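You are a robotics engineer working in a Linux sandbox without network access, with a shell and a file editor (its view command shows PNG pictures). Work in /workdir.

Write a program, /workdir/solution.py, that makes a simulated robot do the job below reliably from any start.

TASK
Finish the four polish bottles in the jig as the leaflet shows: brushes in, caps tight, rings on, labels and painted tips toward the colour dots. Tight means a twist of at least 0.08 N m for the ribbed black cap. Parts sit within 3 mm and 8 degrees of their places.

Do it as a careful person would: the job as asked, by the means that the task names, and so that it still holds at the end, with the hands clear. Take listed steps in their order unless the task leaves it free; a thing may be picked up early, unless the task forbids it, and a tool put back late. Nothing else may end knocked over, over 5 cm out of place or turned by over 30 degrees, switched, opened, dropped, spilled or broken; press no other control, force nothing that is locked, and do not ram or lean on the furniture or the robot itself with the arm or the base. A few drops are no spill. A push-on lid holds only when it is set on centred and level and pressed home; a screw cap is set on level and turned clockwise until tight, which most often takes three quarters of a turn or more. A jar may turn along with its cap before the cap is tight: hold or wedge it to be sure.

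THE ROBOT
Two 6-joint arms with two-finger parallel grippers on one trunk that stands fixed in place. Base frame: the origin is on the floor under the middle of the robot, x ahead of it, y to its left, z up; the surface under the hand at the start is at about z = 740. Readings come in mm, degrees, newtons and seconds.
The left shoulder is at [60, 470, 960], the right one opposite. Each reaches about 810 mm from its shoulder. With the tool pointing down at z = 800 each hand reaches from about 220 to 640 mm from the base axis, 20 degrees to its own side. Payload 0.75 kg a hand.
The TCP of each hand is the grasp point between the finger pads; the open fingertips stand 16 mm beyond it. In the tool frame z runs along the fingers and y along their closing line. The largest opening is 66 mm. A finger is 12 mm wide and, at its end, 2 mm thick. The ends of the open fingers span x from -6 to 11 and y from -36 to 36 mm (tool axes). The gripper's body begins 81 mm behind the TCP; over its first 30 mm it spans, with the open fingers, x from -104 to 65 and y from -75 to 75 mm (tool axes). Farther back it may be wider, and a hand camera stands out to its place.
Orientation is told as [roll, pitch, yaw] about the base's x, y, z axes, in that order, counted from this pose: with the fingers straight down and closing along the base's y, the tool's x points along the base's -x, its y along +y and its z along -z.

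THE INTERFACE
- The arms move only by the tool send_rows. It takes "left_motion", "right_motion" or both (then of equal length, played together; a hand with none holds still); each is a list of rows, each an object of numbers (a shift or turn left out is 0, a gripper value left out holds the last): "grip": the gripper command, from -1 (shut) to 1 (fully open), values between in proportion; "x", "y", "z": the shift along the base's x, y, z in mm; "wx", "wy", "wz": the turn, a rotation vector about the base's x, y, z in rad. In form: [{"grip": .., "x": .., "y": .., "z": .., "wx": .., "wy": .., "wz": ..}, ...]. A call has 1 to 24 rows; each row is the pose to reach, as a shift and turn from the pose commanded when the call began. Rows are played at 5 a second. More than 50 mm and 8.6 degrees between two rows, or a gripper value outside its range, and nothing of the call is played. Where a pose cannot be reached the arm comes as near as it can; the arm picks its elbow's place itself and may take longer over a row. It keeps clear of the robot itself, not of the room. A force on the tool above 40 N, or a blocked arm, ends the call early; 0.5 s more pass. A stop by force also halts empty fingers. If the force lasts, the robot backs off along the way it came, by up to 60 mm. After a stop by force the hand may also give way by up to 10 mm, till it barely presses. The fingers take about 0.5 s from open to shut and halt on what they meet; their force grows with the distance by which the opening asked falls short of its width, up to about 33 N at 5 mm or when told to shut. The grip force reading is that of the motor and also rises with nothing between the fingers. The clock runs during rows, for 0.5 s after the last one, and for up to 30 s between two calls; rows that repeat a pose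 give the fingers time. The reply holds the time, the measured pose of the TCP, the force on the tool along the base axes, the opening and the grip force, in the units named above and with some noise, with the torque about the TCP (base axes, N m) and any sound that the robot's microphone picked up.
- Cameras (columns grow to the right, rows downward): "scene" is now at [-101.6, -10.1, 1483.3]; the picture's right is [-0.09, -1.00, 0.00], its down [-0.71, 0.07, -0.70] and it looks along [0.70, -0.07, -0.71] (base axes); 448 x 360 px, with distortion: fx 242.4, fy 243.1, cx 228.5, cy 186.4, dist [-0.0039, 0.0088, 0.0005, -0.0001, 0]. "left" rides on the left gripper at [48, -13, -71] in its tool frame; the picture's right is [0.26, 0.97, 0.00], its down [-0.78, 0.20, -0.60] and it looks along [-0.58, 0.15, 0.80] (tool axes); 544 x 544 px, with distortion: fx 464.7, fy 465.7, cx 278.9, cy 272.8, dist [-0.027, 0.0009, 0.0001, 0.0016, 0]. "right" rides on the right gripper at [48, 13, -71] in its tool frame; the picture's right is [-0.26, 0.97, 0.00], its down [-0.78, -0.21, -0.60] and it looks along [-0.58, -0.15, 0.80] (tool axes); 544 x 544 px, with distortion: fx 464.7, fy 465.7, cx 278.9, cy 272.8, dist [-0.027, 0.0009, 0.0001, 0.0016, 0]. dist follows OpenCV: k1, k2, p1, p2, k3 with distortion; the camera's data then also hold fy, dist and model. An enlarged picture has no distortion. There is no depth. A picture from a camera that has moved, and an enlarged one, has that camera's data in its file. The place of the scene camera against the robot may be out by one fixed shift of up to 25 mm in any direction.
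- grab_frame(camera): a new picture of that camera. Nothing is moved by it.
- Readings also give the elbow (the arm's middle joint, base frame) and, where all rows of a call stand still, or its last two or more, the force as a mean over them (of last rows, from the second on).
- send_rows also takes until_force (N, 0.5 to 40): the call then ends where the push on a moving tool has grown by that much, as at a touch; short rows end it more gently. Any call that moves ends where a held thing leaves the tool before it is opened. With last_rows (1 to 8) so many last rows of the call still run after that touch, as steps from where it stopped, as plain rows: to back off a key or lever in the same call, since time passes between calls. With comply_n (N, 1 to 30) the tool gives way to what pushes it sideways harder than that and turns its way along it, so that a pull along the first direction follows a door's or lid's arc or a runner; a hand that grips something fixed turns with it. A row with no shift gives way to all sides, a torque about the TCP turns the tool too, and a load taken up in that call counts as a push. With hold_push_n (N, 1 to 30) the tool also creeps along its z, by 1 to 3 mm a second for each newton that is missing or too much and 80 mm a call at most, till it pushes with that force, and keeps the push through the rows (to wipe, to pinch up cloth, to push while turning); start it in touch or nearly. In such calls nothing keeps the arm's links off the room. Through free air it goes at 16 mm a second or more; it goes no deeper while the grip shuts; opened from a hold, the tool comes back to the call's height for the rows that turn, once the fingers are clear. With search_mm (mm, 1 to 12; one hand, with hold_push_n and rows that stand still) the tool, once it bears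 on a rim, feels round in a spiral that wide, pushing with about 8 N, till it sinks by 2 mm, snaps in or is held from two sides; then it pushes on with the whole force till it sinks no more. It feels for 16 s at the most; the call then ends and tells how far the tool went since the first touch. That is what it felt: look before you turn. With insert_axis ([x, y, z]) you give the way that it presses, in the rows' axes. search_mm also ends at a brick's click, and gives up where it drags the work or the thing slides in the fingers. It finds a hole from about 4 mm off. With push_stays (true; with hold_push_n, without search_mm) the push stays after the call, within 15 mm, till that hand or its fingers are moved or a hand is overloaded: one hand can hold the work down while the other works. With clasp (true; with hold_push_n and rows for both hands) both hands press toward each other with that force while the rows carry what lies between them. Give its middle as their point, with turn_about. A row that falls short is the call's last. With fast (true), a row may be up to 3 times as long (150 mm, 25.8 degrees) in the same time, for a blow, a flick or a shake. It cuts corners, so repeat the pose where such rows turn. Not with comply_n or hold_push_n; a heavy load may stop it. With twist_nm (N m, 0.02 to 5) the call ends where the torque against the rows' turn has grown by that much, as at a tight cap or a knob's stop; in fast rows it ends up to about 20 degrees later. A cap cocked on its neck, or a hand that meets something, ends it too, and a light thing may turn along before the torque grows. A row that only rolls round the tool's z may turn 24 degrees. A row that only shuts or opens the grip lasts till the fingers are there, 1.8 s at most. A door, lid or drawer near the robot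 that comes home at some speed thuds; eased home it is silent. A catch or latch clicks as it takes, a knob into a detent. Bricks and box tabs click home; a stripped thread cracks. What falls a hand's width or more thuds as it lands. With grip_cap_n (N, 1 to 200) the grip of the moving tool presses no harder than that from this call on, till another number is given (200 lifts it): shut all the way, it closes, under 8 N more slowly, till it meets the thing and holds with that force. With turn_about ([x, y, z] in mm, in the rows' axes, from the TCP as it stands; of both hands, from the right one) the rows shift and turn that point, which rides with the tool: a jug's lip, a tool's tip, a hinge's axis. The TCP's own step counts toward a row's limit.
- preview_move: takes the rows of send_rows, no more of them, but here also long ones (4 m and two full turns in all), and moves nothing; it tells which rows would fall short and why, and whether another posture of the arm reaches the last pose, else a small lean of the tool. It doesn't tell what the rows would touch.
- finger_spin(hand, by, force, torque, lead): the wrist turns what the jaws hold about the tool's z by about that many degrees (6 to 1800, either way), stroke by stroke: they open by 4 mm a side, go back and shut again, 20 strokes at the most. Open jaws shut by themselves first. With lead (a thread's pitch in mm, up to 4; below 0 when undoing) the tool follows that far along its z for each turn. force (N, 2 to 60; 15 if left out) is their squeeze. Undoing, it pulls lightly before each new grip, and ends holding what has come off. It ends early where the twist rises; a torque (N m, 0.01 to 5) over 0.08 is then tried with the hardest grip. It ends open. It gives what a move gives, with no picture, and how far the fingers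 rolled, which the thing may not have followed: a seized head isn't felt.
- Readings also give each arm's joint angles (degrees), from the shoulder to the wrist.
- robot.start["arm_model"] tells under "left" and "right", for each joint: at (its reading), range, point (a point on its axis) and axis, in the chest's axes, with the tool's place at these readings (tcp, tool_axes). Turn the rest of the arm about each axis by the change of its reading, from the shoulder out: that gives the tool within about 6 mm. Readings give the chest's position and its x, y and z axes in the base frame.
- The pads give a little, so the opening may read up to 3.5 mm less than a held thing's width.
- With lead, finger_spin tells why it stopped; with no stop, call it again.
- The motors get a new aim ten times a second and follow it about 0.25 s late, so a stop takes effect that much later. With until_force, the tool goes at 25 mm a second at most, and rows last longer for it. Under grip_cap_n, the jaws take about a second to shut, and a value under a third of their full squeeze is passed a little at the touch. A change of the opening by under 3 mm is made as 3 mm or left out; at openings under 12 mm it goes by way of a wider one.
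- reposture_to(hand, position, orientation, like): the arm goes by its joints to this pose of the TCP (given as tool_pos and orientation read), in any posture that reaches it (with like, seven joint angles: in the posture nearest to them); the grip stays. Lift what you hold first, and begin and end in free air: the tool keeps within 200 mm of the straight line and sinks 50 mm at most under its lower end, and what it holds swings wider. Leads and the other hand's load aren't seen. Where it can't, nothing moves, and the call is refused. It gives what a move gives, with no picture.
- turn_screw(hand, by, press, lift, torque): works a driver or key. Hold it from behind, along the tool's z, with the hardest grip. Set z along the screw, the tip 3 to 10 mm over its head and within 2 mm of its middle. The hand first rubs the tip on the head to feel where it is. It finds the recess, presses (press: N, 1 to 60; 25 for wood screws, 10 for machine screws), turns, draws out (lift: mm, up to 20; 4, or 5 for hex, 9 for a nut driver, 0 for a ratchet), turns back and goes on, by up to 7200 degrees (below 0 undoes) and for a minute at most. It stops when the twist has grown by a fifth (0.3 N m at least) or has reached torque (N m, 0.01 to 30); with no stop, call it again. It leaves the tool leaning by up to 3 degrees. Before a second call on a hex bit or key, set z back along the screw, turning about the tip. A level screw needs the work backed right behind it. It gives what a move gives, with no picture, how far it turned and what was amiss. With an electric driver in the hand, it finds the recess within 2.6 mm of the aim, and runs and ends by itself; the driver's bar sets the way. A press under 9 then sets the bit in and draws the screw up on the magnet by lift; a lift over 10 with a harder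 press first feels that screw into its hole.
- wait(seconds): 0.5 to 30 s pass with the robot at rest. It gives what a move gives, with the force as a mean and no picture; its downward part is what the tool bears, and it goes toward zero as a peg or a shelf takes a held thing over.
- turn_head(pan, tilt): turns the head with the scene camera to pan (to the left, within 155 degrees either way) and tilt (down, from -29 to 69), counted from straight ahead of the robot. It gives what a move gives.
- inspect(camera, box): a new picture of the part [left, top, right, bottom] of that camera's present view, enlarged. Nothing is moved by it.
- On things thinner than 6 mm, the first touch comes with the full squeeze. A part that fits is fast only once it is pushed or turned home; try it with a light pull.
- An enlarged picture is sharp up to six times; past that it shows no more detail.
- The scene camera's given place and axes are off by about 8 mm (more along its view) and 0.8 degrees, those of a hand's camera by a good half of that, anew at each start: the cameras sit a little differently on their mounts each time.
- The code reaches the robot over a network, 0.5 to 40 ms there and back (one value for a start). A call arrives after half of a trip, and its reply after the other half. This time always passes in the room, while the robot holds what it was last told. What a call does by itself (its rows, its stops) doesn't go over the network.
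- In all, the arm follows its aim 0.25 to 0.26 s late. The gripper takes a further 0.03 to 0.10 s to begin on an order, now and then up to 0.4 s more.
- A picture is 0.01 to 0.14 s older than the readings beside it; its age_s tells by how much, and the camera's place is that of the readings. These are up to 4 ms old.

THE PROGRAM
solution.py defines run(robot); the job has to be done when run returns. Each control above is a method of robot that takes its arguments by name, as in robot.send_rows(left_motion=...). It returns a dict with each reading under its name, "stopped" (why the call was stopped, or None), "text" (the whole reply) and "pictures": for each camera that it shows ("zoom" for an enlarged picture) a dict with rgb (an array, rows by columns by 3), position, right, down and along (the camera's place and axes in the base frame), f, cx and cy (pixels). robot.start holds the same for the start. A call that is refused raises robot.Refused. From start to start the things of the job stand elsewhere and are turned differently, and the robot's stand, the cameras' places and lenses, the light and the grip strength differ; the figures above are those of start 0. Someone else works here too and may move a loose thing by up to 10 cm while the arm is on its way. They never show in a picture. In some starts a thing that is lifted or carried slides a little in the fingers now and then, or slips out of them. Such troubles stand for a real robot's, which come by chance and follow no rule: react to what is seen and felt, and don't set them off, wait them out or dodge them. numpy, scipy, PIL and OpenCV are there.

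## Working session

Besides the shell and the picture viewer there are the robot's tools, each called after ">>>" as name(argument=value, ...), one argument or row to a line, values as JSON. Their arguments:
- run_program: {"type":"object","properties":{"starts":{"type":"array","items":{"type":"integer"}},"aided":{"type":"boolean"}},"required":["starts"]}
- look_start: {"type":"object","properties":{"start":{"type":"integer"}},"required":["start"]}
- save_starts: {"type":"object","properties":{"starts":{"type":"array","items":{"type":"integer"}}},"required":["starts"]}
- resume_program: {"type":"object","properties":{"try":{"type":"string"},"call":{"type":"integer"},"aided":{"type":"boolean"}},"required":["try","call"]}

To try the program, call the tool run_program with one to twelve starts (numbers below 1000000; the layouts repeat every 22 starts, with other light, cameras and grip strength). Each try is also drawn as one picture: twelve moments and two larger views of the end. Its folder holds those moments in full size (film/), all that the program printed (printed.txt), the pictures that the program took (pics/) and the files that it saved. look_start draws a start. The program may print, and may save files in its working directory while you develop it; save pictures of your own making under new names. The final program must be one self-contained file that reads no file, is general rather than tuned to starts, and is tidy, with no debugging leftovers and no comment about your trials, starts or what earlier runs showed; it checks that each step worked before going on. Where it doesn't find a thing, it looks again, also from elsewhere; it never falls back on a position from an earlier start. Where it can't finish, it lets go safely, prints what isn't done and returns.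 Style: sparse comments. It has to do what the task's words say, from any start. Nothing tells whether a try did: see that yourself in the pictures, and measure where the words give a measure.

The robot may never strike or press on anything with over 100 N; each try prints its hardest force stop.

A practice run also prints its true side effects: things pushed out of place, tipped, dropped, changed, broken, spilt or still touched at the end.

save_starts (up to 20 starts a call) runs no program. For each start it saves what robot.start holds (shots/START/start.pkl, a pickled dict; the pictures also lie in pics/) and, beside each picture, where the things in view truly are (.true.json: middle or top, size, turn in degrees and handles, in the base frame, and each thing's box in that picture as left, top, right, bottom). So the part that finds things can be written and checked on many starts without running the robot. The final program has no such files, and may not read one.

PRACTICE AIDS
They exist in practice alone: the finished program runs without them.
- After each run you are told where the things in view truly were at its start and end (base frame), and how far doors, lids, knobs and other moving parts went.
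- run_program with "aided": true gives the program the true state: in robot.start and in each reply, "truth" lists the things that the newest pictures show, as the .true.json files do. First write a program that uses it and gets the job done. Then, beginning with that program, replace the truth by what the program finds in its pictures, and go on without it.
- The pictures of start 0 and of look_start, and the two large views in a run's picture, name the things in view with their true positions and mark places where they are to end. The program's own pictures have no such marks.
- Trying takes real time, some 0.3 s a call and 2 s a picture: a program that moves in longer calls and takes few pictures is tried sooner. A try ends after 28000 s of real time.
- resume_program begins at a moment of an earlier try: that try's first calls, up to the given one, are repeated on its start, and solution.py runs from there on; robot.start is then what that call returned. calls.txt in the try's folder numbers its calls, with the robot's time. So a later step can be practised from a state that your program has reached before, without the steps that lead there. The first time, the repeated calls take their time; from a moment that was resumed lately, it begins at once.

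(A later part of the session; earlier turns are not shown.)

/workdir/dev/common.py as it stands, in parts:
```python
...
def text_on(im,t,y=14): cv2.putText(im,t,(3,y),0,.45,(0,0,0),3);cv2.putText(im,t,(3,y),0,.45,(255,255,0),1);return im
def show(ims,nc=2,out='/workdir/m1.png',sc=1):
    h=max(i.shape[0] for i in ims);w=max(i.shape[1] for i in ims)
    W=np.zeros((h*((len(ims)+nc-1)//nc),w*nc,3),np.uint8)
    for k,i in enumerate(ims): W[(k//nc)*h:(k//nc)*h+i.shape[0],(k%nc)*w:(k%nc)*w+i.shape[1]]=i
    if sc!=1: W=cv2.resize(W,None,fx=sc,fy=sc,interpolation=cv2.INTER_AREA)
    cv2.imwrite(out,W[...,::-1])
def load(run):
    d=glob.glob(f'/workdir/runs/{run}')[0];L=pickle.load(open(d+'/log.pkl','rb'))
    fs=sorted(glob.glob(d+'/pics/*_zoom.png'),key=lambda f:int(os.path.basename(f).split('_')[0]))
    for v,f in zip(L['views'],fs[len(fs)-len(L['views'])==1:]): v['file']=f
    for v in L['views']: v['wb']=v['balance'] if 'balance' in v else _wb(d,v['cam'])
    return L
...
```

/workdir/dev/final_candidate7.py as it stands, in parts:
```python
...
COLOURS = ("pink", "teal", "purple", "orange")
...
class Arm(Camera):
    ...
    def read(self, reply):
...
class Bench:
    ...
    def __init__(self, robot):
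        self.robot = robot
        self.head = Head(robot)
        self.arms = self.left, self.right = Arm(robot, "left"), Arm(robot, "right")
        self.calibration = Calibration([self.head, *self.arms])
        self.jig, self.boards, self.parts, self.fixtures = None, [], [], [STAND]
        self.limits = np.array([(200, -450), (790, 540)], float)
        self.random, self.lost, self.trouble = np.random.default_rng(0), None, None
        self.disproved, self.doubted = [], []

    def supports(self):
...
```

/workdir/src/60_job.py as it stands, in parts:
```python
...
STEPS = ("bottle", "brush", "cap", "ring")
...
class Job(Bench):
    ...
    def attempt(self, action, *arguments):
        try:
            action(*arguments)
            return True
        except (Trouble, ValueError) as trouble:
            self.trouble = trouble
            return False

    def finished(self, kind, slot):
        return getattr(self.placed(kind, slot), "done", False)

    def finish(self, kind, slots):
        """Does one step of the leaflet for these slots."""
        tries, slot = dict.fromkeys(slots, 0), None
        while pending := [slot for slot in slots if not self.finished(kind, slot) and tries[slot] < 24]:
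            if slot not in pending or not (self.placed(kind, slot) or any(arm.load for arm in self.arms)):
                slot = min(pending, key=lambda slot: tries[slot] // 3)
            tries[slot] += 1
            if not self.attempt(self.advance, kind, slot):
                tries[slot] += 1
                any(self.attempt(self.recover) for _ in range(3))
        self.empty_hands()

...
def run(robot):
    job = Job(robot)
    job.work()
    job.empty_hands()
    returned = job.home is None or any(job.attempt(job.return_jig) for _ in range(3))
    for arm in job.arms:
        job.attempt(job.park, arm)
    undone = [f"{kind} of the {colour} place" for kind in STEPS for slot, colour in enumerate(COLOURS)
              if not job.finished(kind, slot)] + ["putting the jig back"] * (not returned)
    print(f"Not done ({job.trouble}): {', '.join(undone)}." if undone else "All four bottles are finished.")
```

View /workdir/m1.png

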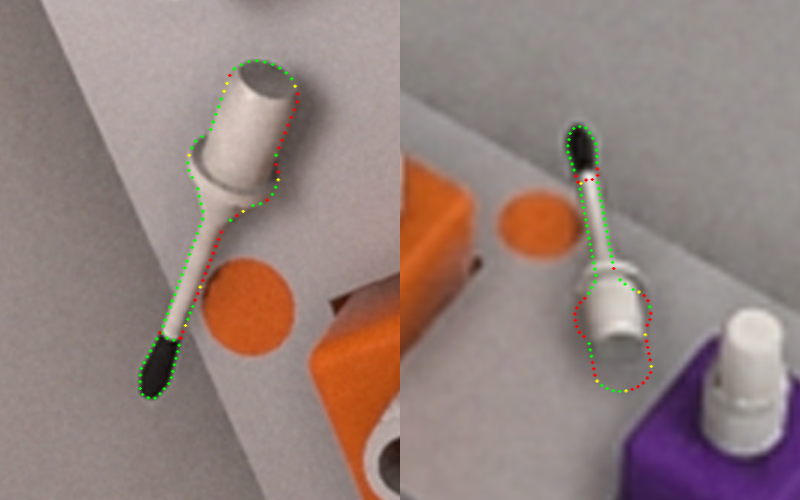

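```bash
cd /workdir && python3 - <<'E'
p='src/60_job.py'; s=open(p).read()
old='''                tries[slot] += 1
                any(self.attempt(self.recover) for _ in range(3))
'''
new='''                tries[slot] += 1
                self.reasons[kind, slot] = self.trouble
                any(self.attempt(self.recover) for _ in range(3))
'''
assert old in s; s=s.replace(old,new)
old=s[s.index('    undone = [f"{kind} of the {colour} place"'):]
new='''    steps = [(kind, slot) for kind in STEPS for slot in range(4) if not job.finished(kind, slot)]
    undone = [f"{kind} of the {COLOURS[slot]} place" for kind, slot in steps]
    undone += ["putting the jig back"] * (not returned)
    reason = next((job.reasons[step] for step in steps if step in job.reasons), job.trouble)
    print(f"Not done ({reason}): {', '.join(undone)}." if undone else "All four bottles are finished.")
'''
s=s.replace(old,new); open(p,'w').write(s)
p='src/50_bench.py'; s=open(p).read()
old="        self.disproved, self.doubted = [], []\n"
assert old in s; s=s.replace(old,"        self.disproved, self.doubted, self.reasons = [], [], {}\n"); open(p,'w').write(s)
E
python3 build.py && awk 'length>120' solution.py; diff dev/final_candidate7.py solution.py; python3 -m pyflakes solution.py 2>&1 | head; python3 -c "
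import importlib.util,time
t=time.time();s=importlib.util.spec_from_file_location('s','solution.py');m=importlib.util.module_from_spec(s);s.loader.exec_module(m);print('import ok',round(time.time()-t,2))"; cp solution.py dev/final_candidate8.py; cp -r src src_c8; grep -n "def poses_from" -A8 src/*.py
```

```text
2639 lines
330c330
< BRISTLES = Z * -20.5
---
> BRISTLES, COLLAR = Z * -20.5, Z * 13.3
348a349
> PALM = Shape("palm", [Solid(block((-45, 45), (-70, 70), (-100, -35)))])
691,694c692,696
<             if norm((tip - at)[:2]) < span + 22 and floor_at(tip, supports) == floor:
<                 fits += [Fit([view], BRUSH, pose(tip - R @ BRISTLES, R), spread(2, 2, 1, 4, 4, 4), others, 2.5)
<                          for R in BRUSH.attitudes]
<     starts = [fit.T for fit in sorted(fits, key=lambda fit: -fit.score)[:2]]
---
>             if norm((tip - at)[:2]) < span + 22:
>                 poses = poses_from(tip - BRUSH.attitudes @ BRISTLES, BRUSH.attitudes)
>                 fits += [Fit([view], BRUSH, T, spread(2, 2, 1, 4, 4, 4), others, 2.5) for T in poses
>                          if floor in (floor_at(tip, supports), floor_at(apply(T, COLLAR), supports))]
>     starts = [fit.T for fit in sorted(fits, key=lambda fit: -fit.score * min(fit.count, 75))[:3]]
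1671c1673
<         self.disproved, self.doubted = [], []
---
>         self.disproved, self.doubted, self.reasons = [], [], {}
2223,2224c2225,2228
<         view = self.head.look(at, 70)
<         hand = Fit([view], fingers(arm.opening), arm.tool(), spread(4, 4, 4, 0.7, 0.7, 0.7), (), 8)
---
>         view, tool, cov = self.head.look(at, 70), arm.tool(), spread(4, 4, 4, 0.2, 0.2, 0.2)
>         fits = [Fit([view], fingers(arm.opening), tool, cov, [Body(PALM, tool)], 3, tool @ pose(shift))
>                 for shift in grid((-3, 0, 3), [0], (-3, 0, 3))]
>         hand = max(fits, key=lambda fit: fit.score - norm(gap(fit.T, tool)[:3]) / 40)
2226c2230,2231
<         return hand.score > 0.5 and self.sight_load(arm, view, hand.T)
---
>         if hand.score > 0.4:
>             self.sight_load(arm, view, hand.T)
2598a2604
>                 self.reasons[kind, slot] = self.trouble
2629,2631c2635,2639
<     undone = [f"{kind} of the {colour} place" for kind in STEPS for slot, colour in enumerate(COLOURS)
<               if not job.finished(kind, slot)] + ["putting the jig back"] * (not returned)
<     print(f"Not done ({job.trouble}): {', '.join(undone)}." if undone else "All four bottles are finished.")
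---
>     steps = [(kind, slot) for kind in STEPS for slot in range(4) if not job.finished(kind, slot)]
>     undone = [f"{kind} of the {COLOURS[slot]} place" for kind, slot in steps]
>     undone += ["putting the jig back"] * (not returned)
>     reason = next((job.reasons[step] for step in steps if step in job.reasons), job.trouble)
>     print(f"Not done ({reason}): {', '.join(undone)}." if undone else "All four bottles are finished.")
python3.13: No module named pyflakes
import ok 0.36
src/40_space.py:38:def poses_from(places, axes):
src/40_space.py-39-    T = np.zeros(np.broadcast_shapes(places.shape[:-1], axes.shape[:-2]) + (4, 4))
src/40_space.py-40-    T[..., :3, :3], T[..., :3, 3], T[..., 3, 3] = axes, places, 1
src/40_space.py-41-    return T
src/40_space.py-42-
src/40_space.py-43-
src/40_space.py-44-def raised(arm, q, height, bend=0.0):
src/40_space.py-45-    """Joint angles with the tool that much higher, drawn in as far as the reach and the elbow's least bend ask."""
src/40_space.py-46-    T = arm.tool(q)
```

>>> run_program(
  starts=[2570,2561,2572,2565,2568,2556,2562,2555,2552,2559,2563,2566],
)

```text
start 2570: the program ran to its end; ended at 2630 s after 1711 calls; force stops 0; side effects: none; picture: runs/079_start2570/film.png
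truly, at the start (base frame, mm): capping jig middle [593.0, 189.0, 752.0], turned 2.0 degrees; square pink bottle middle [630.0, 441.0, 768.0], turned 135.0 degrees; pink swatch ring middle [551.0, 429.0, 750.0], turned 93.0 degrees; square teal bottle middle [607.0, 335.0, 772.0], turned -121.0 degrees; bottle brush middle [593.0, -159.0, 778.0], turned -90.0 degrees; teal swatch ring middle [659.0, 356.0, 753.0], turned 3.0 degrees; square purple bottle middle [734.0, 281.0, 772.0], turned -21.0 degrees; bottle brush middle [659.0, -159.0, 778.0], turned -90.0 degrees; purple swatch ring middle [530.0, 382.0, 753.0], turned -87.0 degrees; square orange bottle middle [625.0, 277.0, 772.0], turned 97.0 degrees; bottle brush middle [725.0, -159.0, 778.0], turned -90.0 degrees; orange swatch ring middle [530.0, 329.0, 753.0], turned -65.0 degrees; ribbed black cap middle [518.0, -121.0, 757.0], turned 118.0 degrees; ribbed black cap middle [564.0, -251.0, 758.0], turned 156.0 degrees; ribbed black cap middle [465.0, -244.0, 750.0], turned -159.0 degrees; ribbed black cap middle [551.0, -194.0, 758.0], turned 104.0 degrees
truly, at the end (base frame, mm): capping jig middle [594.0, 205.0, 752.0], turned 5.0 degrees; square pink bottle middle [485.0, 198.0, 773.0], turned 5.0 degrees; pink swatch ring middle [485.0, 187.0, 790.0], turned 5.0 degrees; square teal bottle middle [557.0, 204.0, 773.0], turned 5.0 degrees; teal swatch ring middle [557.0, 194.0, 790.0], turned 7.0 degrees; square purple bottle middle [630.0, 211.0, 773.0], turned 5.0 degrees; purple swatch ring middle [631.0, 200.0, 790.0], turned 6.0 degrees; square orange bottle middle [700.0, 219.0, 773.0], turned 5.0 degrees; orange swatch ring middle [700.0, 208.0, 790.0], turned 4.0 degrees; ribbed black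 cap middle [485.0, 198.0, 803.0], turned 95.0 degrees; ribbed black cap middle [630.0, 211.0, 803.0], turned -101.0 degrees; ribbed black cap middle [557.0, 204.0, 803.0], turned 9.0 degrees; ribbed black cap middle [700.0, 219.0, 803.0], turned 146.0 degrees; black powder jar middle [496.0, -440.0, 761.0], turned -90.0 degrees; purple powder jar middle [496.0, -505.0, 761.0], turned -90.0 degrees; yellow powder jar middle [561.0, -440.0, 761.0], turned -90.0 degrees
All four bottles are finished.

start 2561: the program ran to its end; ended at 2505 s after 1635 calls; force stops 0; side effects: none; picture: runs/079_start2561/film.png
truly, at the start (base frame, mm): capping jig middle [555.0, -5.0, 752.0], turned -131.0 degrees; square pink bottle middle [592.0, 262.0, 772.0], turned 151.0 degrees; bottle brush middle [477.0, -209.0, 778.0], turned -90.0 degrees; pink swatch ring middle [542.0, 348.0, 753.0], turned -90.0 degrees; square teal bottle middle [478.0, 315.0, 772.0], turned -142.0 degrees; bottle brush middle [543.0, -209.0, 778.0], turned -90.0 degrees; teal swatch ring middle [682.0, 376.0, 753.0], turned 150.0 degrees; square purple bottle middle [644.0, 192.0, 754.0], turned 175.0 degrees; bottle brush middle [609.0, -209.0, 778.0], turned -90.0 degrees; purple swatch ring middle [528.0, 392.0, 751.0], turned -94.0 degrees; square orange bottle middle [543.0, 272.0, 772.0], turned -90.0 degrees; bottle brush middle [675.0, -209.0, 778.0], turned -90.0 degrees; orange swatch ring middle [599.0, 331.0, 753.0], turned -172.0 degrees; ribbed black cap middle [520.0, -306.0, 758.0], turned 51.0 degrees; ribbed black cap middle [368.0, -200.0, 750.0], turned 169.0 degrees; ribbed black cap middle [609.0, -281.0, 766.0], turned -90.0 degrees
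truly, at the end (base frame, mm): capping jig middle [545.0, 0.0, 752.0], turned -129.0 degrees; square pink bottle middle [615.0, 81.0, 773.0], turned -129.0 degrees; pink swatch ring middle [605.0, 87.0, 790.0], turned -126.0 degrees; square teal bottle middle [569.0, 26.0, 773.0], turned -129.0 degrees; teal swatch ring middle [560.0, 33.0, 790.0], turned -130.0 degrees; square purple bottle middle [524.0, -29.0, 773.0], turned -129.0 degrees; purple swatch ring middle [515.0, -21.0, 790.0], turned -131.0 degrees; square orange bottle middle [478.0, -85.0, 773.0], turned -129.0 degrees; orange swatch ring middle [470.0, -77.0, 790.0], turned -130.0 degrees; ribbed black cap middle [524.0, -29.0, 803.0], turned -100.0 degrees; ribbed black cap middle [569.0, 26.0, 803.0], turned -84.0 degrees; ribbed black cap middle [478.0, -85.0, 803.0], turned 78.0 degrees; ribbed black cap middle [615.0, 81.0, 803.0], turned 0.0 degrees; black powder jar middle [446.0, -490.0, 761.0], turned -90.0 degrees; purple powder jar middle [446.0, -555.0, 761.0], turned -90.0 degrees; yellow powder jar middle [511.0, -490.0, 761.0], turned -90.0 degrees
All four bottles are finished.

start 2572: the program ran to its end; ended at 2411 s after 1577 calls; force stops 0; side effects: none; picture: runs/079_start2572/film.png
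truly, at the start (base frame, mm): capping jig middle [544.0, 99.0, 752.0], turned -39.0 degrees; square pink bottle middle [669.0, 300.0, 772.0], turned -144.0 degrees; pink swatch ring middle [539.0, 378.0, 753.0], turned -101.0 degrees; square teal bottle middle [477.0, 272.0, 772.0], turned -90.0 degrees; teal swatch ring middle [656.0, 371.0, 753.0], turned 4.0 degrees; square purple bottle middle [731.0, 253.0, 765.0], turned 91.0 degrees; purple swatch ring middle [478.0, 327.0, 753.0], turned 175.0 degrees; square orange bottle middle [543.0, 272.0, 772.0], turned -90.0 degrees; orange swatch ring middle [608.0, 374.0, 753.0], turned -6.0 degrees; ribbed black cap middle [453.0, -243.0, 758.0], turned 22.0 degrees; ribbed black cap middle [561.0, -366.0, 750.0], turned 142.0 degrees; ribbed black cap middle [483.0, -179.0, 758.0], turned -67.0 degrees; ribbed black cap middle [526.0, -262.0, 758.0], turned 148.0 degrees; purple powder jar middle [446.0, -555.0, 761.0], turned -90.0 degrees; black powder jar middle [446.0, -490.0, 761.0], turned -90.0 degrees; beige powder jar middle [511.0, -555.0, 761.0], turned -90.0 degrees
truly, at the end (base frame, mm): capping jig middle [530.0, 99.0, 752.0], turned -38.0 degrees; square pink bottle middle [448.0, 168.0, 773.0], turned -38.0 degrees; pink swatch ring middle [441.0, 159.0, 790.0], turned -38.0 degrees; square teal bottle middle [504.0, 124.0, 773.0], turned -38.0 degrees; teal swatch ring middle [496.0, 115.0, 790.0], turned -40.0 degrees; square purple bottle middle [559.0, 79.0, 773.0], turned -38.0 degrees; purple swatch ring middle [551.0, 71.0, 790.0], turned -40.0 degrees; square orange bottle middle [616.0, 35.0, 773.0], turned -38.0 degrees; orange swatch ring middle [608.0, 27.0, 790.0], turned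 -42.0 degrees; ribbed black cap middle [448.0, 168.0, 803.0], turned -85.0 degrees; ribbed black cap middle [559.0, 79.0, 803.0], turned -39.0 degrees; ribbed black cap middle [504.0, 124.0, 803.0], turned -13.0 degrees; ribbed black cap middle [616.0, 35.0, 803.0], turned -177.0 degrees; black powder jar middle [446.0, -490.0, 761.0], turned -90.0 degrees; purple powder jar middle [446.0, -555.0, 761.0], turned -90.0 degrees; yellow powder jar middle [511.0, -490.0, 761.0], turned -90.0 degrees
All four bottles are finished.

start 2565: the program ran to its end; ended at 2633 s after 1753 calls; force stops 0; side effects: none; picture: runs/079_start2565/film.png
truly, at the start (base frame, mm): capping jig middle [524.0, 127.0, 752.0], turned -8.0 degrees; square pink bottle middle [584.0, 202.0, 754.0], turned 125.0 degrees; pink swatch ring middle [542.0, 348.0, 753.0], turned -90.0 degrees; square teal bottle middle [538.0, 288.0, 772.0], turned 167.0 degrees; bottle brush middle [543.0, -209.0, 778.0], turned -90.0 degrees; teal swatch ring middle [717.0, 378.0, 751.0], turned 170.0 degrees; square purple bottle middle [681.0, 202.0, 754.0], turned -84.0 degrees; bottle brush middle [609.0, -209.0, 778.0], turned -90.0 degrees; purple swatch ring middle [645.0, 363.0, 753.0], turned -40.0 degrees; square orange bottle middle [498.0, 219.0, 768.0], turned 141.0 degrees; bottle brush middle [675.0, -209.0, 778.0], turned -90.0 degrees; orange swatch ring middle [569.0, 396.0, 750.0], turned -89.0 degrees; ribbed black cap middle [477.0, -79.0, 750.0], turned 69.0 degrees; ribbed black cap middle [524.0, -243.0, 758.0], turned 173.0 degrees; ribbed black cap middle [510.0, -295.0, 758.0], turned 46.0 degrees; ribbed black cap middle [675.0, -281.0, 766.0],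 turned -90.0 degrees
truly, at the end (base frame, mm): capping jig middle [514.0, 120.0, 752.0], turned -4.0 degrees; square pink bottle middle [407.0, 129.0, 773.0], turned -4.0 degrees; pink swatch ring middle [407.0, 117.0, 790.0], turned -1.0 degrees; square teal bottle middle [478.0, 124.0, 773.0], turned -4.0 degrees; teal swatch ring middle [478.0, 113.0, 790.0], turned -3.0 degrees; square purple bottle middle [549.0, 120.0, 773.0], turned -4.0 degrees; purple swatch ring middle [547.0, 109.0, 790.0], turned -6.0 degrees; square orange bottle middle [621.0, 115.0, 773.0], turned -4.0 degrees; orange swatch ring middle [620.0, 105.0, 790.0], turned -4.0 degrees; ribbed black cap middle [549.0, 120.0, 803.0], turned 72.0 degrees; ribbed black cap middle [478.0, 124.0, 803.0], turned -102.0 degrees; ribbed black cap middle [407.0, 129.0, 803.0], turned -139.0 degrees; ribbed black cap middle [621.0, 115.0, 803.0], turned -122.0 degrees; black powder jar middle [446.0, -490.0, 761.0], turned -90.0 degrees; purple powder jar middle [446.0, -555.0, 761.0], turned -90.0 degrees; yellow powder jar middle [511.0, -490.0, 761.0], turned -90.0 degrees
All four bottles are finished.

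start 2568: the program ran to its end; ended at 2196 s after 1441 calls; force stops 0; side effects: none; picture: runs/079_start2568/film.png
truly, at the start (base frame, mm): capping jig middle [547.0, -53.0, 752.0], turned -168.0 degrees; square pink bottle middle [606.0, 262.0, 772.0], turned -65.0 degrees; pink swatch ring middle [542.0, 348.0, 753.0], turned -90.0 degrees; square teal bottle middle [496.0, 250.0, 772.0], turned -130.0 degrees; teal swatch ring middle [723.0, 341.0, 748.0], turned 55.0 degrees; square purple bottle middle [675.0, 272.0, 772.0], turned -90.0 degrees; purple swatch ring middle [476.0, 348.0, 753.0], turned -90.0 degrees; square orange bottle middle [543.0, 272.0, 772.0], turned -90.0 degrees; orange swatch ring middle [628.0, 363.0, 753.0], turned -39.0 degrees; ribbed black cap middle [418.0, -286.0, 750.0], turned 171.0 degrees; ribbed black cap middle [523.0, -376.0, 750.0], turned 90.0 degrees; ribbed black cap middle [469.0, -368.0, 750.0], turned 73.0 degrees; ribbed black cap middle [675.0, -281.0, 766.0], turned -90.0 degrees; purple powder jar middle [446.0, -555.0, 761.0], turned -90.0 degrees; stepped side middle [539.0, -671.0, 801.0], turned -90.0 degrees; stepped side middle [539.0, -619.0, 801.0], turned -90.0 degrees
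truly, at the end (base frame, mm): capping jig middle [541.0, -50.0, 752.0], turned -162.0 degrees; square pink bottle middle [644.0, -20.0, 773.0], turned -162.0 degrees; pink swatch ring middle [639.0, -10.0, 790.0], turned -157.0 degrees; square teal bottle middle [575.0, -42.0, 773.0], turned -162.0 degrees; teal swatch ring middle [571.0, -32.0, 790.0], turned -159.0 degrees; square purple bottle middle [507.0, -65.0, 773.0], turned -162.0 degrees; purple swatch ring middle [503.0, -54.0, 790.0], turned -162.0 degrees; square orange bottle middle [438.0, -87.0, 773.0], turned -162.0 degrees; orange swatch ring middle [435.0, -76.0, 790.0], turned -165.0 degrees; ribbed black cap middle [644.0, -20.0, 803.0], turned -22.0 degrees; ribbed black cap middle [507.0, -65.0, 803.0], turned -152.0 degrees; ribbed black cap middle [575.0, -42.0, 803.0], turned -2.0 degrees; ribbed black cap middle [438.0, -87.0, 803.0], turned 64.0 degrees; black powder jar middle [446.0, -490.0, 761.0], turned -90.0 degrees; purple powder jar middle [446.0, -555.0, 761.0], turned -90.0 degrees; yellow powder jar middle [511.0, -490.0, 761.0], turned -90.0 degrees
All four bottles are finished.

start 2556: the program ran to its end; ended at 2587 s after 1695 calls; force stops 0; side effects: none; picture: runs/079_start2556/film.png
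truly, at the start (base frame, mm): capping jig middle [544.0, -64.0, 752.0], turned -171.0 degrees; square pink bottle middle [485.0, 290.0, 772.0], turned -171.0 degrees; bottle brush middle [477.0, -209.0, 778.0], turned -90.0 degrees; pink swatch ring middle [487.0, 231.0, 753.0], turned -11.0 degrees; square teal bottle middle [577.0, 419.0, 754.0], turned -106.0 degrees; bottle brush middle [543.0, -209.0, 778.0], turned -90.0 degrees; teal swatch ring middle [593.0, 310.0, 753.0], turned 27.0 degrees; square purple bottle middle [529.0, 308.0, 772.0], turned -92.0 degrees; bottle brush middle [609.0, -209.0, 778.0], turned -90.0 degrees; purple swatch ring middle [476.0, 348.0, 753.0], turned -90.0 degrees; square orange bottle middle [624.0, 220.0, 768.0], turned 142.0 degrees; bottle brush middle [675.0, -209.0, 778.0], turned -90.0 degrees; orange swatch ring middle [690.0, 277.0, 753.0], turned -25.0 degrees; ribbed black cap middle [495.0, -252.0, 758.0], turned 85.0 degrees; ribbed black cap middle [398.0, -272.0, 750.0], turned -23.0 degrees; ribbed black cap middle [555.0, -324.0, 755.0], turned -59.0 degrees
truly, at the end (base frame, mm): capping jig middle [544.0, -72.0, 752.0], turned -166.0 degrees; square pink bottle middle [649.0, -49.0, 773.0], turned -166.0 degrees; pink swatch ring middle [645.0, -39.0, 790.0], turned -163.0 degrees; square teal bottle middle [579.0, -66.0, 773.0], turned -166.0 degrees; teal swatch ring middle [575.0, -56.0, 790.0], turned -162.0 degrees; square purple bottle middle [509.0, -83.0, 773.0], turned -166.0 degrees; purple swatch ring middle [506.0, -73.0, 790.0], turned -166.0 degrees; square orange bottle middle [439.0, -101.0, 773.0], turned -166.0 degrees; orange swatch ring middle [437.0, -91.0, 790.0], turned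 -169.0 degrees; ribbed black cap middle [509.0, -83.0, 803.0], turned -29.0 degrees; ribbed black cap middle [579.0, -66.0, 803.0], turned -31.0 degrees; ribbed black cap middle [649.0, -49.0, 803.0], turned 178.0 degrees; ribbed black cap middle [439.0, -101.0, 803.0], turned 139.0 degrees; black powder jar middle [446.0, -490.0, 761.0], turned -90.0 degrees; purple powder jar middle [446.0, -555.0, 761.0], turned -90.0 degrees; yellow powder jar middle [511.0, -490.0, 761.0], turned -90.0 degrees
All four bottles are finished.

start 2562: the program ran to its end; ended at 2458 s after 1628 calls; force stops 0; side effects: none; picture: runs/079_start2562/film.png
truly, at the start (base frame, mm): capping jig middle [537.0, -16.0, 752.0], turned 148.0 degrees; square pink bottle middle [639.0, 297.0, 772.0], turned -146.0 degrees; pink swatch ring middle [515.0, 402.0, 747.0], turned -175.0 degrees; square teal bottle middle [454.0, 199.0, 754.0], turned -127.0 degrees; teal swatch ring middle [716.0, 375.0, 751.0], turned 164.0 degrees; square purple bottle middle [704.0, 254.0, 772.0], turned -42.0 degrees; bottle brush middle [604.0, -205.0, 778.0], turned -89.0 degrees; purple swatch ring middle [542.0, 337.0, 753.0], turned 170.0 degrees; square orange bottle middle [477.0, 344.0, 772.0], turned -84.0 degrees; bottle brush middle [670.0, -204.0, 778.0], turned -89.0 degrees; orange swatch ring middle [534.0, 235.0, 754.0], turned 143.0 degrees; ribbed black cap middle [459.0, -288.0, 758.0], turned -102.0 degrees; ribbed black cap middle [539.0, -278.0, 766.0], turned -89.0 degrees; ribbed black cap middle [605.0, -277.0, 766.0], turned -89.0 degrees; ribbed black cap middle [524.0, -239.0, 758.0], turned 11.0 degrees; bottle board middle [576.0, 310.0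, 744.0], turned -90.0 degrees
truly, at the end (base frame, mm): capping jig middle [535.0, -10.0, 752.0], turned 145.0 degrees; square pink bottle middle [621.0, -74.0, 773.0], turned 145.0 degrees; pink swatch ring middle [626.0, -65.0, 790.0], turned 146.0 degrees; square teal bottle middle [562.0, -33.0, 773.0], turned 145.0 degrees; teal swatch ring middle [568.0, -25.0, 790.0], turned 142.0 degrees; square purple bottle middle [503.0, 8.0, 773.0], turned 145.0 degrees; purple swatch ring middle [508.0, 17.0, 790.0], turned 146.0 degrees; square orange bottle middle [444.0, 49.0, 773.0], turned 145.0 degrees; orange swatch ring middle [450.0, 58.0, 790.0], turned 146.0 degrees; ribbed black cap middle [621.0, -74.0, 803.0], turned -4.0 degrees; ribbed black cap middle [562.0, -33.0, 803.0], turned 77.0 degrees; ribbed black cap middle [444.0, 49.0, 803.0], turned -79.0 degrees; ribbed black cap middle [503.0, 8.0, 803.0], turned -20.0 degrees; black powder jar middle [446.0, -490.0, 761.0], turned -90.0 degrees; purple powder jar middle [446.0, -555.0, 761.0], turned -90.0 degrees; yellow powder jar middle [511.0, -490.0, 761.0], turned -90.0 degrees
All four bottles are finished.

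start 2555: the program ran to its end; ended at 2709 s after 1733 calls; force stops 0; side effects: none; picture: runs/079_start2555/film.png
truly, at the start (base frame, mm): capping jig middle [566.0, 30.0, 752.0], turned -90.0 degrees; square pink bottle middle [526.0, 223.0, 769.0], turned -46.0 degrees; bottle brush middle [477.0, -209.0, 778.0], turned -90.0 degrees; pink swatch ring middle [551.0, 301.0, 753.0], turned -105.0 degrees; square teal bottle middle [476.0, 293.0, 772.0], turned 149.0 degrees; bottle brush middle [543.0, -209.0, 778.0], turned -90.0 degrees; teal swatch ring middle [674.0, 348.0, 753.0], turned -90.0 degrees; square purple bottle middle [630.0, 297.0, 772.0], turned -136.0 degrees; bottle brush middle [609.0, -209.0, 778.0], turned -90.0 degrees; purple swatch ring middle [477.0, 364.0, 753.0], turned -95.0 degrees; square orange bottle middle [648.0, 203.0, 754.0], turned -142.0 degrees; bottle brush middle [675.0, -209.0, 778.0], turned -90.0 degrees; orange swatch ring middle [575.0, 400.0, 747.0], turned -176.0 degrees; ribbed black cap middle [544.0, -291.0, 758.0], turned -129.0 degrees; ribbed black cap middle [398.0, -200.0, 750.0], turned -2.0 degrees; ribbed black cap middle [483.0, -264.0, 758.0], turned 65.0 degrees
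truly, at the end (base frame, mm): capping jig middle [567.0, 37.0, 752.0], turned -87.0 degrees; square pink bottle middle [564.0, 146.0, 773.0], turned -87.0 degrees; pink swatch ring middle [553.0, 145.0, 790.0], turned -86.0 degrees; square teal bottle middle [569.0, 73.0, 773.0], turned -87.0 degrees; teal swatch ring middle [558.0, 72.0, 790.0], turned -86.0 degrees; square purple bottle middle [572.0, 2.0, 773.0], turned -87.0 degrees; purple swatch ring middle [560.0, 1.0, 790.0], turned -84.0 degrees; square orange bottle middle [576.0, -70.0, 773.0], turned -87.0 degrees; orange swatch ring middle [566.0, -69.0, 790.0], turned -87.0 degrees; ribbed black cap middle [572.0, 2.0, 803.0], turned -37.0 degrees; ribbed black cap middle [564.0, 146.0, 803.0], turned 160.0 degrees; ribbed black cap middle [569.0, 73.0, 803.0], turned -102.0 degrees; ribbed black cap middle [576.0, -70.0, 803.0], turned 149.0 degrees; black powder jar middle [446.0, -490.0, 761.0], turned -90.0 degrees; purple powder jar middle [446.0, -555.0, 761.0], turned -90.0 degrees; yellow powder jar middle [511.0, -490.0, 761.0], turned -90.0 degrees
All four bottles are finished.

start 2552: the program ran to its end; ended at 2778 s after 1785 calls; force stops 0; side effects: none; picture: runs/079_start2552/film.png
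truly, at the start (base frame, mm): capping jig middle [527.0, 71.0, 752.0], turned -37.0 degrees; square pink bottle middle [625.0, 238.0, 772.0], turned 152.0 degrees; pink swatch ring middle [542.0, 348.0, 753.0], turned -90.0 degrees; square teal bottle middle [477.0, 272.0, 772.0], turned -90.0 degrees; bottle brush middle [543.0, -209.0, 778.0], turned -90.0 degrees; teal swatch ring middle [713.0, 373.0, 753.0], turned -60.0 degrees; square purple bottle middle [702.0, 277.0, 772.0], turned 101.0 degrees; bottle brush middle [609.0, -209.0, 778.0], turned -90.0 degrees; purple swatch ring middle [476.0, 348.0, 753.0], turned -90.0 degrees; square orange bottle middle [623.0, 296.0, 772.0], turned 150.0 degrees; bottle brush middle [675.0, -209.0, 778.0], turned -90.0 degrees; orange swatch ring middle [538.0, 293.0, 753.0], turned -14.0 degrees; ribbed black cap middle [396.0, -312.0, 750.0], turned -11.0 degrees; ribbed black cap middle [530.0, -243.0, 758.0], turned 138.0 degrees; ribbed black cap middle [432.0, -275.0, 755.0], turned 119.0 degrees; ribbed black cap middle [446.0, -241.0, 758.0], turned -25.0 degrees
truly, at the end (base frame, mm): capping jig middle [511.0, 70.0, 752.0], turned -34.0 degrees; square pink bottle middle [423.0, 132.0, 773.0], turned -34.0 degrees; pink swatch ring middle [418.0, 122.0, 790.0], turned -31.0 degrees; square teal bottle middle [483.0, 92.0, 773.0], turned -34.0 degrees; teal swatch ring middle [476.0, 82.0, 790.0], turned -34.0 degrees; square purple bottle middle [542.0, 52.0, 773.0], turned -34.0 degrees; purple swatch ring middle [534.0, 44.0, 790.0], turned -37.0 degrees; square orange bottle middle [602.0, 12.0, 773.0], turned -34.0 degrees; orange swatch ring middle [594.0, 3.0, 790.0], turned -39.0 degrees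; ribbed black cap middle [602.0, 12.0, 803.0], turned 19.0 degrees; ribbed black cap middle [542.0, 52.0, 803.0], turned -18.0 degrees; ribbed black cap middle [423.0, 132.0, 803.0], turned -49.0 degrees; ribbed black cap middle [483.0, 92.0, 803.0], turned 26.0 degrees; black powder jar middle [446.0, -490.0, 761.0], turned -90.0 degrees; purple powder jar middle [446.0, -555.0, 761.0], turned -90.0 degrees; yellow powder jar middle [511.0, -490.0, 761.0], turned -90.0 degrees
All four bottles are finished.

start 2559: the program ran to its end; ended at 2465 s after 1612 calls; force stops 0; side effects: none; picture: runs/079_start2559/film.png
truly, at the start (base frame, mm): capping jig middle [548.0, -37.0, 752.0], turned 168.0 degrees; square pink bottle middle [620.0, 267.0, 772.0], turned -88.0 degrees; pink swatch ring middle [628.0, 226.0, 751.0], turned 89.0 degrees; square teal bottle middle [488.0, 263.0, 772.0], turned -88.0 degrees; bottle brush middle [543.0, -209.0, 778.0], turned -90.0 degrees; teal swatch ring middle [704.0, 275.0, 753.0], turned 8.0 degrees; square purple bottle middle [562.0, 312.0, 772.0], turned 131.0 degrees; bottle brush middle [609.0, -209.0, 778.0], turned -90.0 degrees; purple swatch ring middle [494.0, 390.0, 747.0], turned -137.0 degrees; square orange bottle middle [554.0, 265.0, 772.0], turned -88.0 degrees; bottle brush middle [675.0, -209.0, 778.0], turned -90.0 degrees; orange swatch ring middle [580.0, 392.0, 748.0], turned 134.0 degrees; ribbed black cap middle [505.0, -294.0, 758.0], turned 21.0 degrees; ribbed black cap middle [563.0, -359.0, 750.0], turned 92.0 degrees; ribbed black cap middle [444.0, -286.0, 758.0], turned 4.0 degrees; ribbed black cap middle [526.0, -166.0, 755.0], turned 55.0 degrees
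truly, at the end (base frame, mm): capping jig middle [547.0, -48.0, 752.0], turned 168.0 degrees; square pink bottle middle [651.0, -75.0, 773.0], turned 168.0 degrees; pink swatch ring middle [652.0, -64.0, 790.0], turned 167.0 degrees; square teal bottle middle [581.0, -59.0, 773.0], turned 168.0 degrees; teal swatch ring middle [582.0, -48.0, 790.0], turned 169.0 degrees; square purple bottle middle [510.0, -43.0, 773.0], turned 168.0 degrees; purple swatch ring middle [511.0, -32.0, 790.0], turned 171.0 degrees; square orange bottle middle [440.0, -27.0, 773.0], turned 168.0 degrees; orange swatch ring middle [441.0, -16.0, 790.0], turned 169.0 degrees; ribbed black cap middle [510.0, -43.0, 803.0], turned 2.0 degrees; ribbed black cap middle [440.0, -27.0, 803.0], turned 134.0 degrees; ribbed black cap middle [581.0, -59.0, 803.0], turned 33.0 degrees; ribbed black cap middle [651.0, -75.0, 803.0], turned 77.0 degrees; black powder jar middle [446.0, -490.0, 761.0], turned -90.0 degrees; purple powder jar middle [446.0, -555.0, 761.0], turned -90.0 degrees; yellow powder jar middle [511.0, -490.0, 761.0], turned -90.0 degrees
All four bottles are finished.

start 2563: the program ran to its end; ended at 2624 s after 1662 calls; force stops 0; side effects: none; picture: runs/079_start2563/film.png
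truly, at the start (base frame, mm): capping jig middle [553.0, 70.0, 752.0], turned 142.0 degrees; square pink bottle middle [609.0, 272.0, 772.0], turned -90.0 degrees; pink swatch ring middle [542.0, 348.0, 753.0], turned -90.0 degrees; square teal bottle middle [524.0, 195.0, 754.0], turned 41.0 degrees; teal swatch ring middle [691.0, 396.0, 748.0], turned -135.0 degrees; square purple bottle middle [675.0, 272.0, 772.0], turned -90.0 degrees; bottle brush middle [609.0, -209.0, 778.0], turned -90.0 degrees; purple swatch ring middle [476.0, 348.0, 753.0], turned -90.0 degrees; square orange bottle middle [607.0, 206.0, 754.0], turned 29.0 degrees; bottle brush middle [675.0, -209.0, 778.0], turned -90.0 degrees; orange swatch ring middle [615.0, 380.0, 753.0], turned 90.0 degrees; ribbed black cap middle [416.0, -152.0, 750.0], turned 165.0 degrees; ribbed black cap middle [541.0, -147.0, 750.0], turned 118.0 degrees; ribbed black cap middle [509.0, -239.0, 758.0], turned 72.0 degrees; ribbed black cap middle [536.0, -363.0, 750.0], turned 110.0 degrees; brush board middle [576.0, -245.0, 765.0], turned -90.0 degrees
truly, at the end (base frame, mm): capping jig middle [540.0, 73.0, 752.0], turned 140.0 degrees; square pink bottle middle [619.0, 1.0, 773.0], turned 140.0 degrees; pink swatch ring middle [625.0, 9.0, 790.0], turned 141.0 degrees; square teal bottle middle [565.0, 47.0, 773.0], turned 140.0 degrees; teal swatch ring middle [571.0, 55.0, 790.0], turned 138.0 degrees; square purple bottle middle [511.0, 93.0, 773.0], turned 140.0 degrees; purple swatch ring middle [517.0, 101.0, 790.0], turned 142.0 degrees; square orange bottle middle [456.0, 140.0, 773.0], turned 140.0 degrees; orange swatch ring middle [463.0, 146.0, 790.0], turned 137.0 degrees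; ribbed black cap middle [619.0, 1.0, 803.0], turned -88.0 degrees; ribbed black cap middle [456.0, 140.0, 803.0], turned 17.0 degrees; ribbed black cap middle [511.0, 93.0, 803.0], turned -55.0 degrees; ribbed black cap middle [565.0, 47.0, 803.0], turned -125.0 degrees; black powder jar middle [446.0, -490.0, 761.0], turned -90.0 degrees; purple powder jar middle [446.0, -555.0, 761.0], turned -90.0 degrees; yellow powder jar middle [511.0, -490.0, 761.0], turned -90.0 degrees
All four bottles are finished.

start 2566: the program ran to its end; ended at 2584 s after 1643 calls; force stops 0; side effects: none; picture: runs/079_start2566/film.png
truly, at the start (base frame, mm): capping jig middle [528.0, -9.0, 752.0], turned 99.0 degrees; square pink bottle middle [609.0, 272.0, 772.0], turned -90.0 degrees; pink swatch ring middle [542.0, 348.0, 753.0], turned -90.0 degrees; square teal bottle middle [582.0, 197.0, 754.0], turned -173.0 degrees; teal swatch ring middle [674.0, 348.0, 753.0], turned -90.0 degrees; square purple bottle middle [706.0, 198.0, 754.0], turned 117.0 degrees; purple swatch ring middle [476.0, 348.0, 753.0], turned -90.0 degrees; square orange bottle middle [523.0, 283.0, 772.0], turned -179.0 degrees; orange swatch ring middle [608.0, 348.0, 753.0], turned -90.0 degrees; ribbed black cap middle [473.0, -330.0, 754.0], turned -16.0 degrees; ribbed black cap middle [524.0, -274.0, 758.0], turned 37.0 degrees; ribbed black cap middle [609.0, -281.0, 766.0], turned -90.0 degrees; ribbed black cap middle [675.0, -281.0, 766.0], turned -90.0 degrees; purple powder jar middle [446.0, -555.0, 761.0], turned -90.0 degrees; stepped side middle [539.0, -619.0, 801.0], turned -90.0 degrees; silver glitter pot middle [451.0, -765.0, 753.0], turned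 -90.0 degrees
truly, at the end (base frame, mm): capping jig middle [528.0, -1.0, 752.0], turned 93.0 degrees; square pink bottle middle [529.0, -109.0, 773.0], turned 93.0 degrees; pink swatch ring middle [539.0, -107.0, 790.0], turned 94.0 degrees; square teal bottle middle [527.0, -37.0, 773.0], turned 93.0 degrees; teal swatch ring middle [537.0, -36.0, 790.0], turned 91.0 degrees; square purple bottle middle [522.0, 35.0, 773.0], turned 93.0 degrees; purple swatch ring middle [532.0, 37.0, 790.0], turned 96.0 degrees; square orange bottle middle [520.0, 107.0, 773.0], turned 93.0 degrees; orange swatch ring middle [530.0, 108.0, 790.0], turned 90.0 degrees; ribbed black cap middle [529.0, -109.0, 803.0], turned -176.0 degrees; ribbed black cap middle [522.0, 35.0, 803.0], turned 15.0 degrees; ribbed black cap middle [527.0, -37.0, 803.0], turned -77.0 degrees; ribbed black cap middle [520.0, 107.0, 803.0], turned -1.0 degrees; black powder jar middle [446.0, -490.0, 761.0], turned -90.0 degrees; purple powder jar middle [446.0, -555.0, 761.0], turned -90.0 degrees; yellow powder jar middle [511.0, -490.0, 761.0], turned -90.0 degrees
All four bottles are finished.
```

```bash
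cd /workdir && ls runs/079_start2570/film | head -20; cat > dev/ends.py <<'E'
import sys,glob,cv2,numpy as np
ims=[]
for d in sorted(glob.glob(f'/workdir/runs/{sys.argv[1]}_start*')):
    im=cv2.imread(d+'/film.png'); ims.append((d,im))
print(ims[0][1].shape)
E
python3 dev/ends.py 079
```

```text
00_0s.png
01_57s.png
02_134s.png
03_212s.png
04_422s.png
05_661s.png
06_911s.png
07_1122s.png
08_1530s.png
09_1884s.png
10_2441s.png
11_2630s.png
(1000, 1280, 3)
```

View /workdir/runs/079_start2570/film.png

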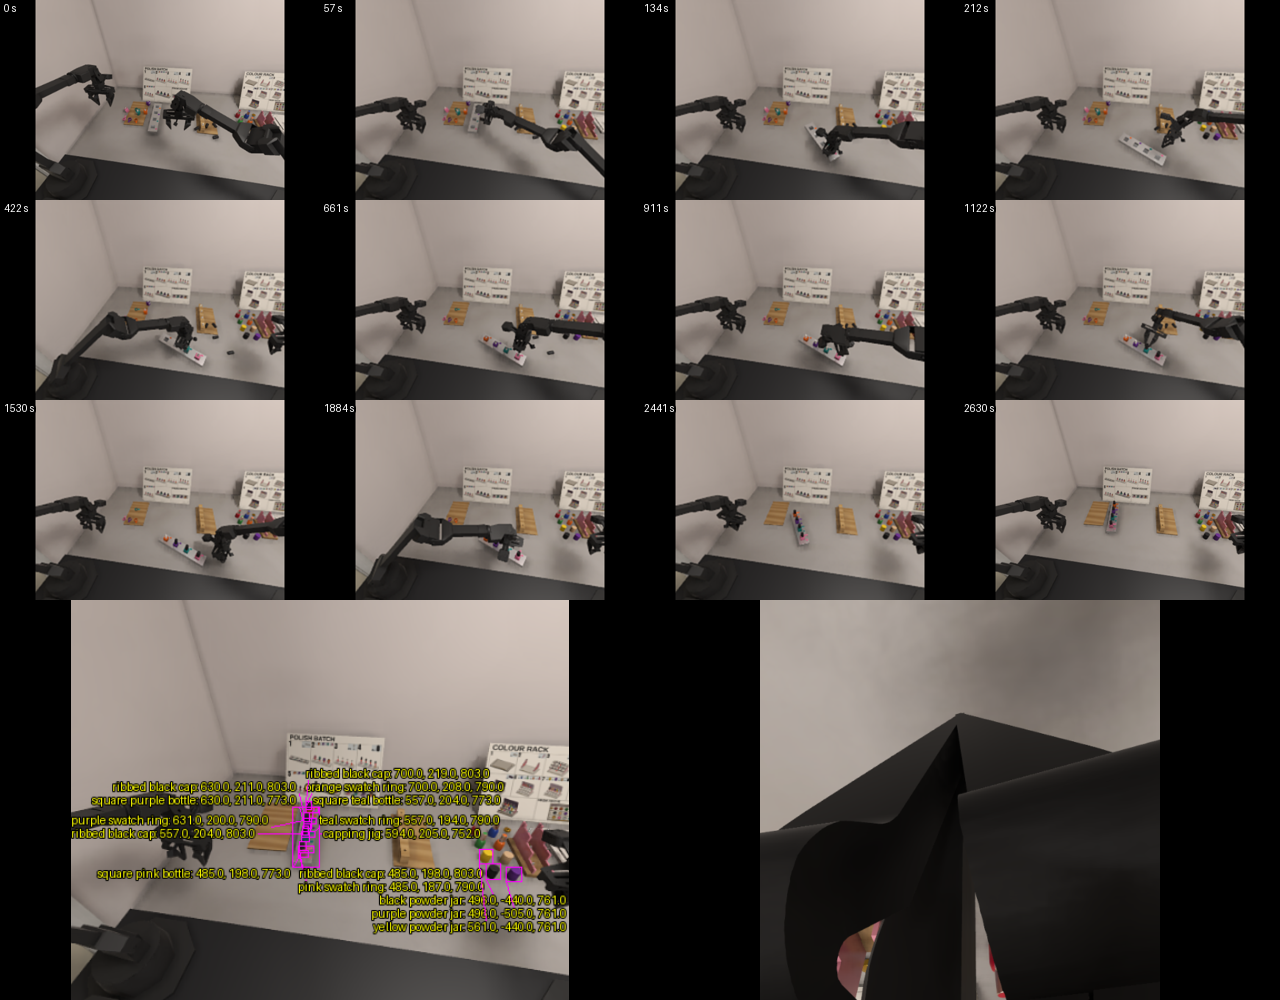

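```bash
cd /workdir && cat > dev/ends.py <<'E'
from common import *
ims=[]
for d in sorted(glob.glob(f'/workdir/runs/{sys.argv[1]}_start*')):
    fs=sorted(glob.glob(d+'/pics/*_zoom.json'),key=lambda f:int(os.path.basename(f).split('_')[0]))
    js=[json.load(open(f)) for f in fs]
    scene=[f for f,j in zip(fs,js) if j['position'][2]>1400]
    shows=[os.path.basename(f).split('_')[0] for f,j in zip(fs,js) if j['position'][2]>1400 and j['f']>1000 and abs(np.array(j['along'])[2])>0]
    im=cv2.imread(scene[-1][:-4]+'png')[...,::-1].copy()
    ims.append(text_on(im,d[-4:])); print(d[-4:],len(fs),len(scene),shows[:12])
show(ims,4)
E
python3 dev/ends.py 079; grep -il "thud\|sound" runs/079_*/calls.txt; sed -n 100,104p runs/079_start2570/calls.txt
```

```text
2552 234 65 ['005', '042', '044', '045', '046', '047', '049', '053', '054', '1015', '1016', '1017']
2555 190 34 ['005', '040', '042', '043', '044', '045', '1365', '1366', '1367', '1583', '1634', '1695']
2556 182 35 ['005', '039', '041', '042', '043', '044', '480', '1520', '1521', '1522', '1719', '1757']
2559 178 36 ['005', '037', '039', '040', '041', '042', '044', '1389', '1390', '1391', '1675']
2561 208 51 ['005', '041', '043', '044', '045', '048', '463', '1358', '1359', '1360', '1679']
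2562 180 43 ['005', '039', '041', '042', '043', '044', '151', '152', '153', '154', '1434', '1435']
2563 186 40 ['005', '037', '039', '040', '041', '042', '1429', '1430', '1431', '1480', '1481', '1482']
2565 195 40 ['005', '037', '039', '040', '041', '042', '484', '1463', '1464', '1465', '1641', '1726']
2566 184 37 ['005', '040', '042', '043', '044', '045', '1056', '1057', '1058', '1059', '1389', '1390']
2568 157 28 ['005', '039', '041', '042', '043', '044', '1280', '1281', '1282']
2570 197 43 ['005', '041', '043', '044', '045', '046', '048', '052', '053', '519', '1372', '1373']
2572 182 40 ['004', '038', '040', '041', '042', '043', '419', '1008', '1009', '1010', '1011', '1012']
100 174.0 s inspect
101 175.6 s send_rows
102 177.1 s send_rows
103 178.8 s send_rows
104 180.4 s send_rows
```

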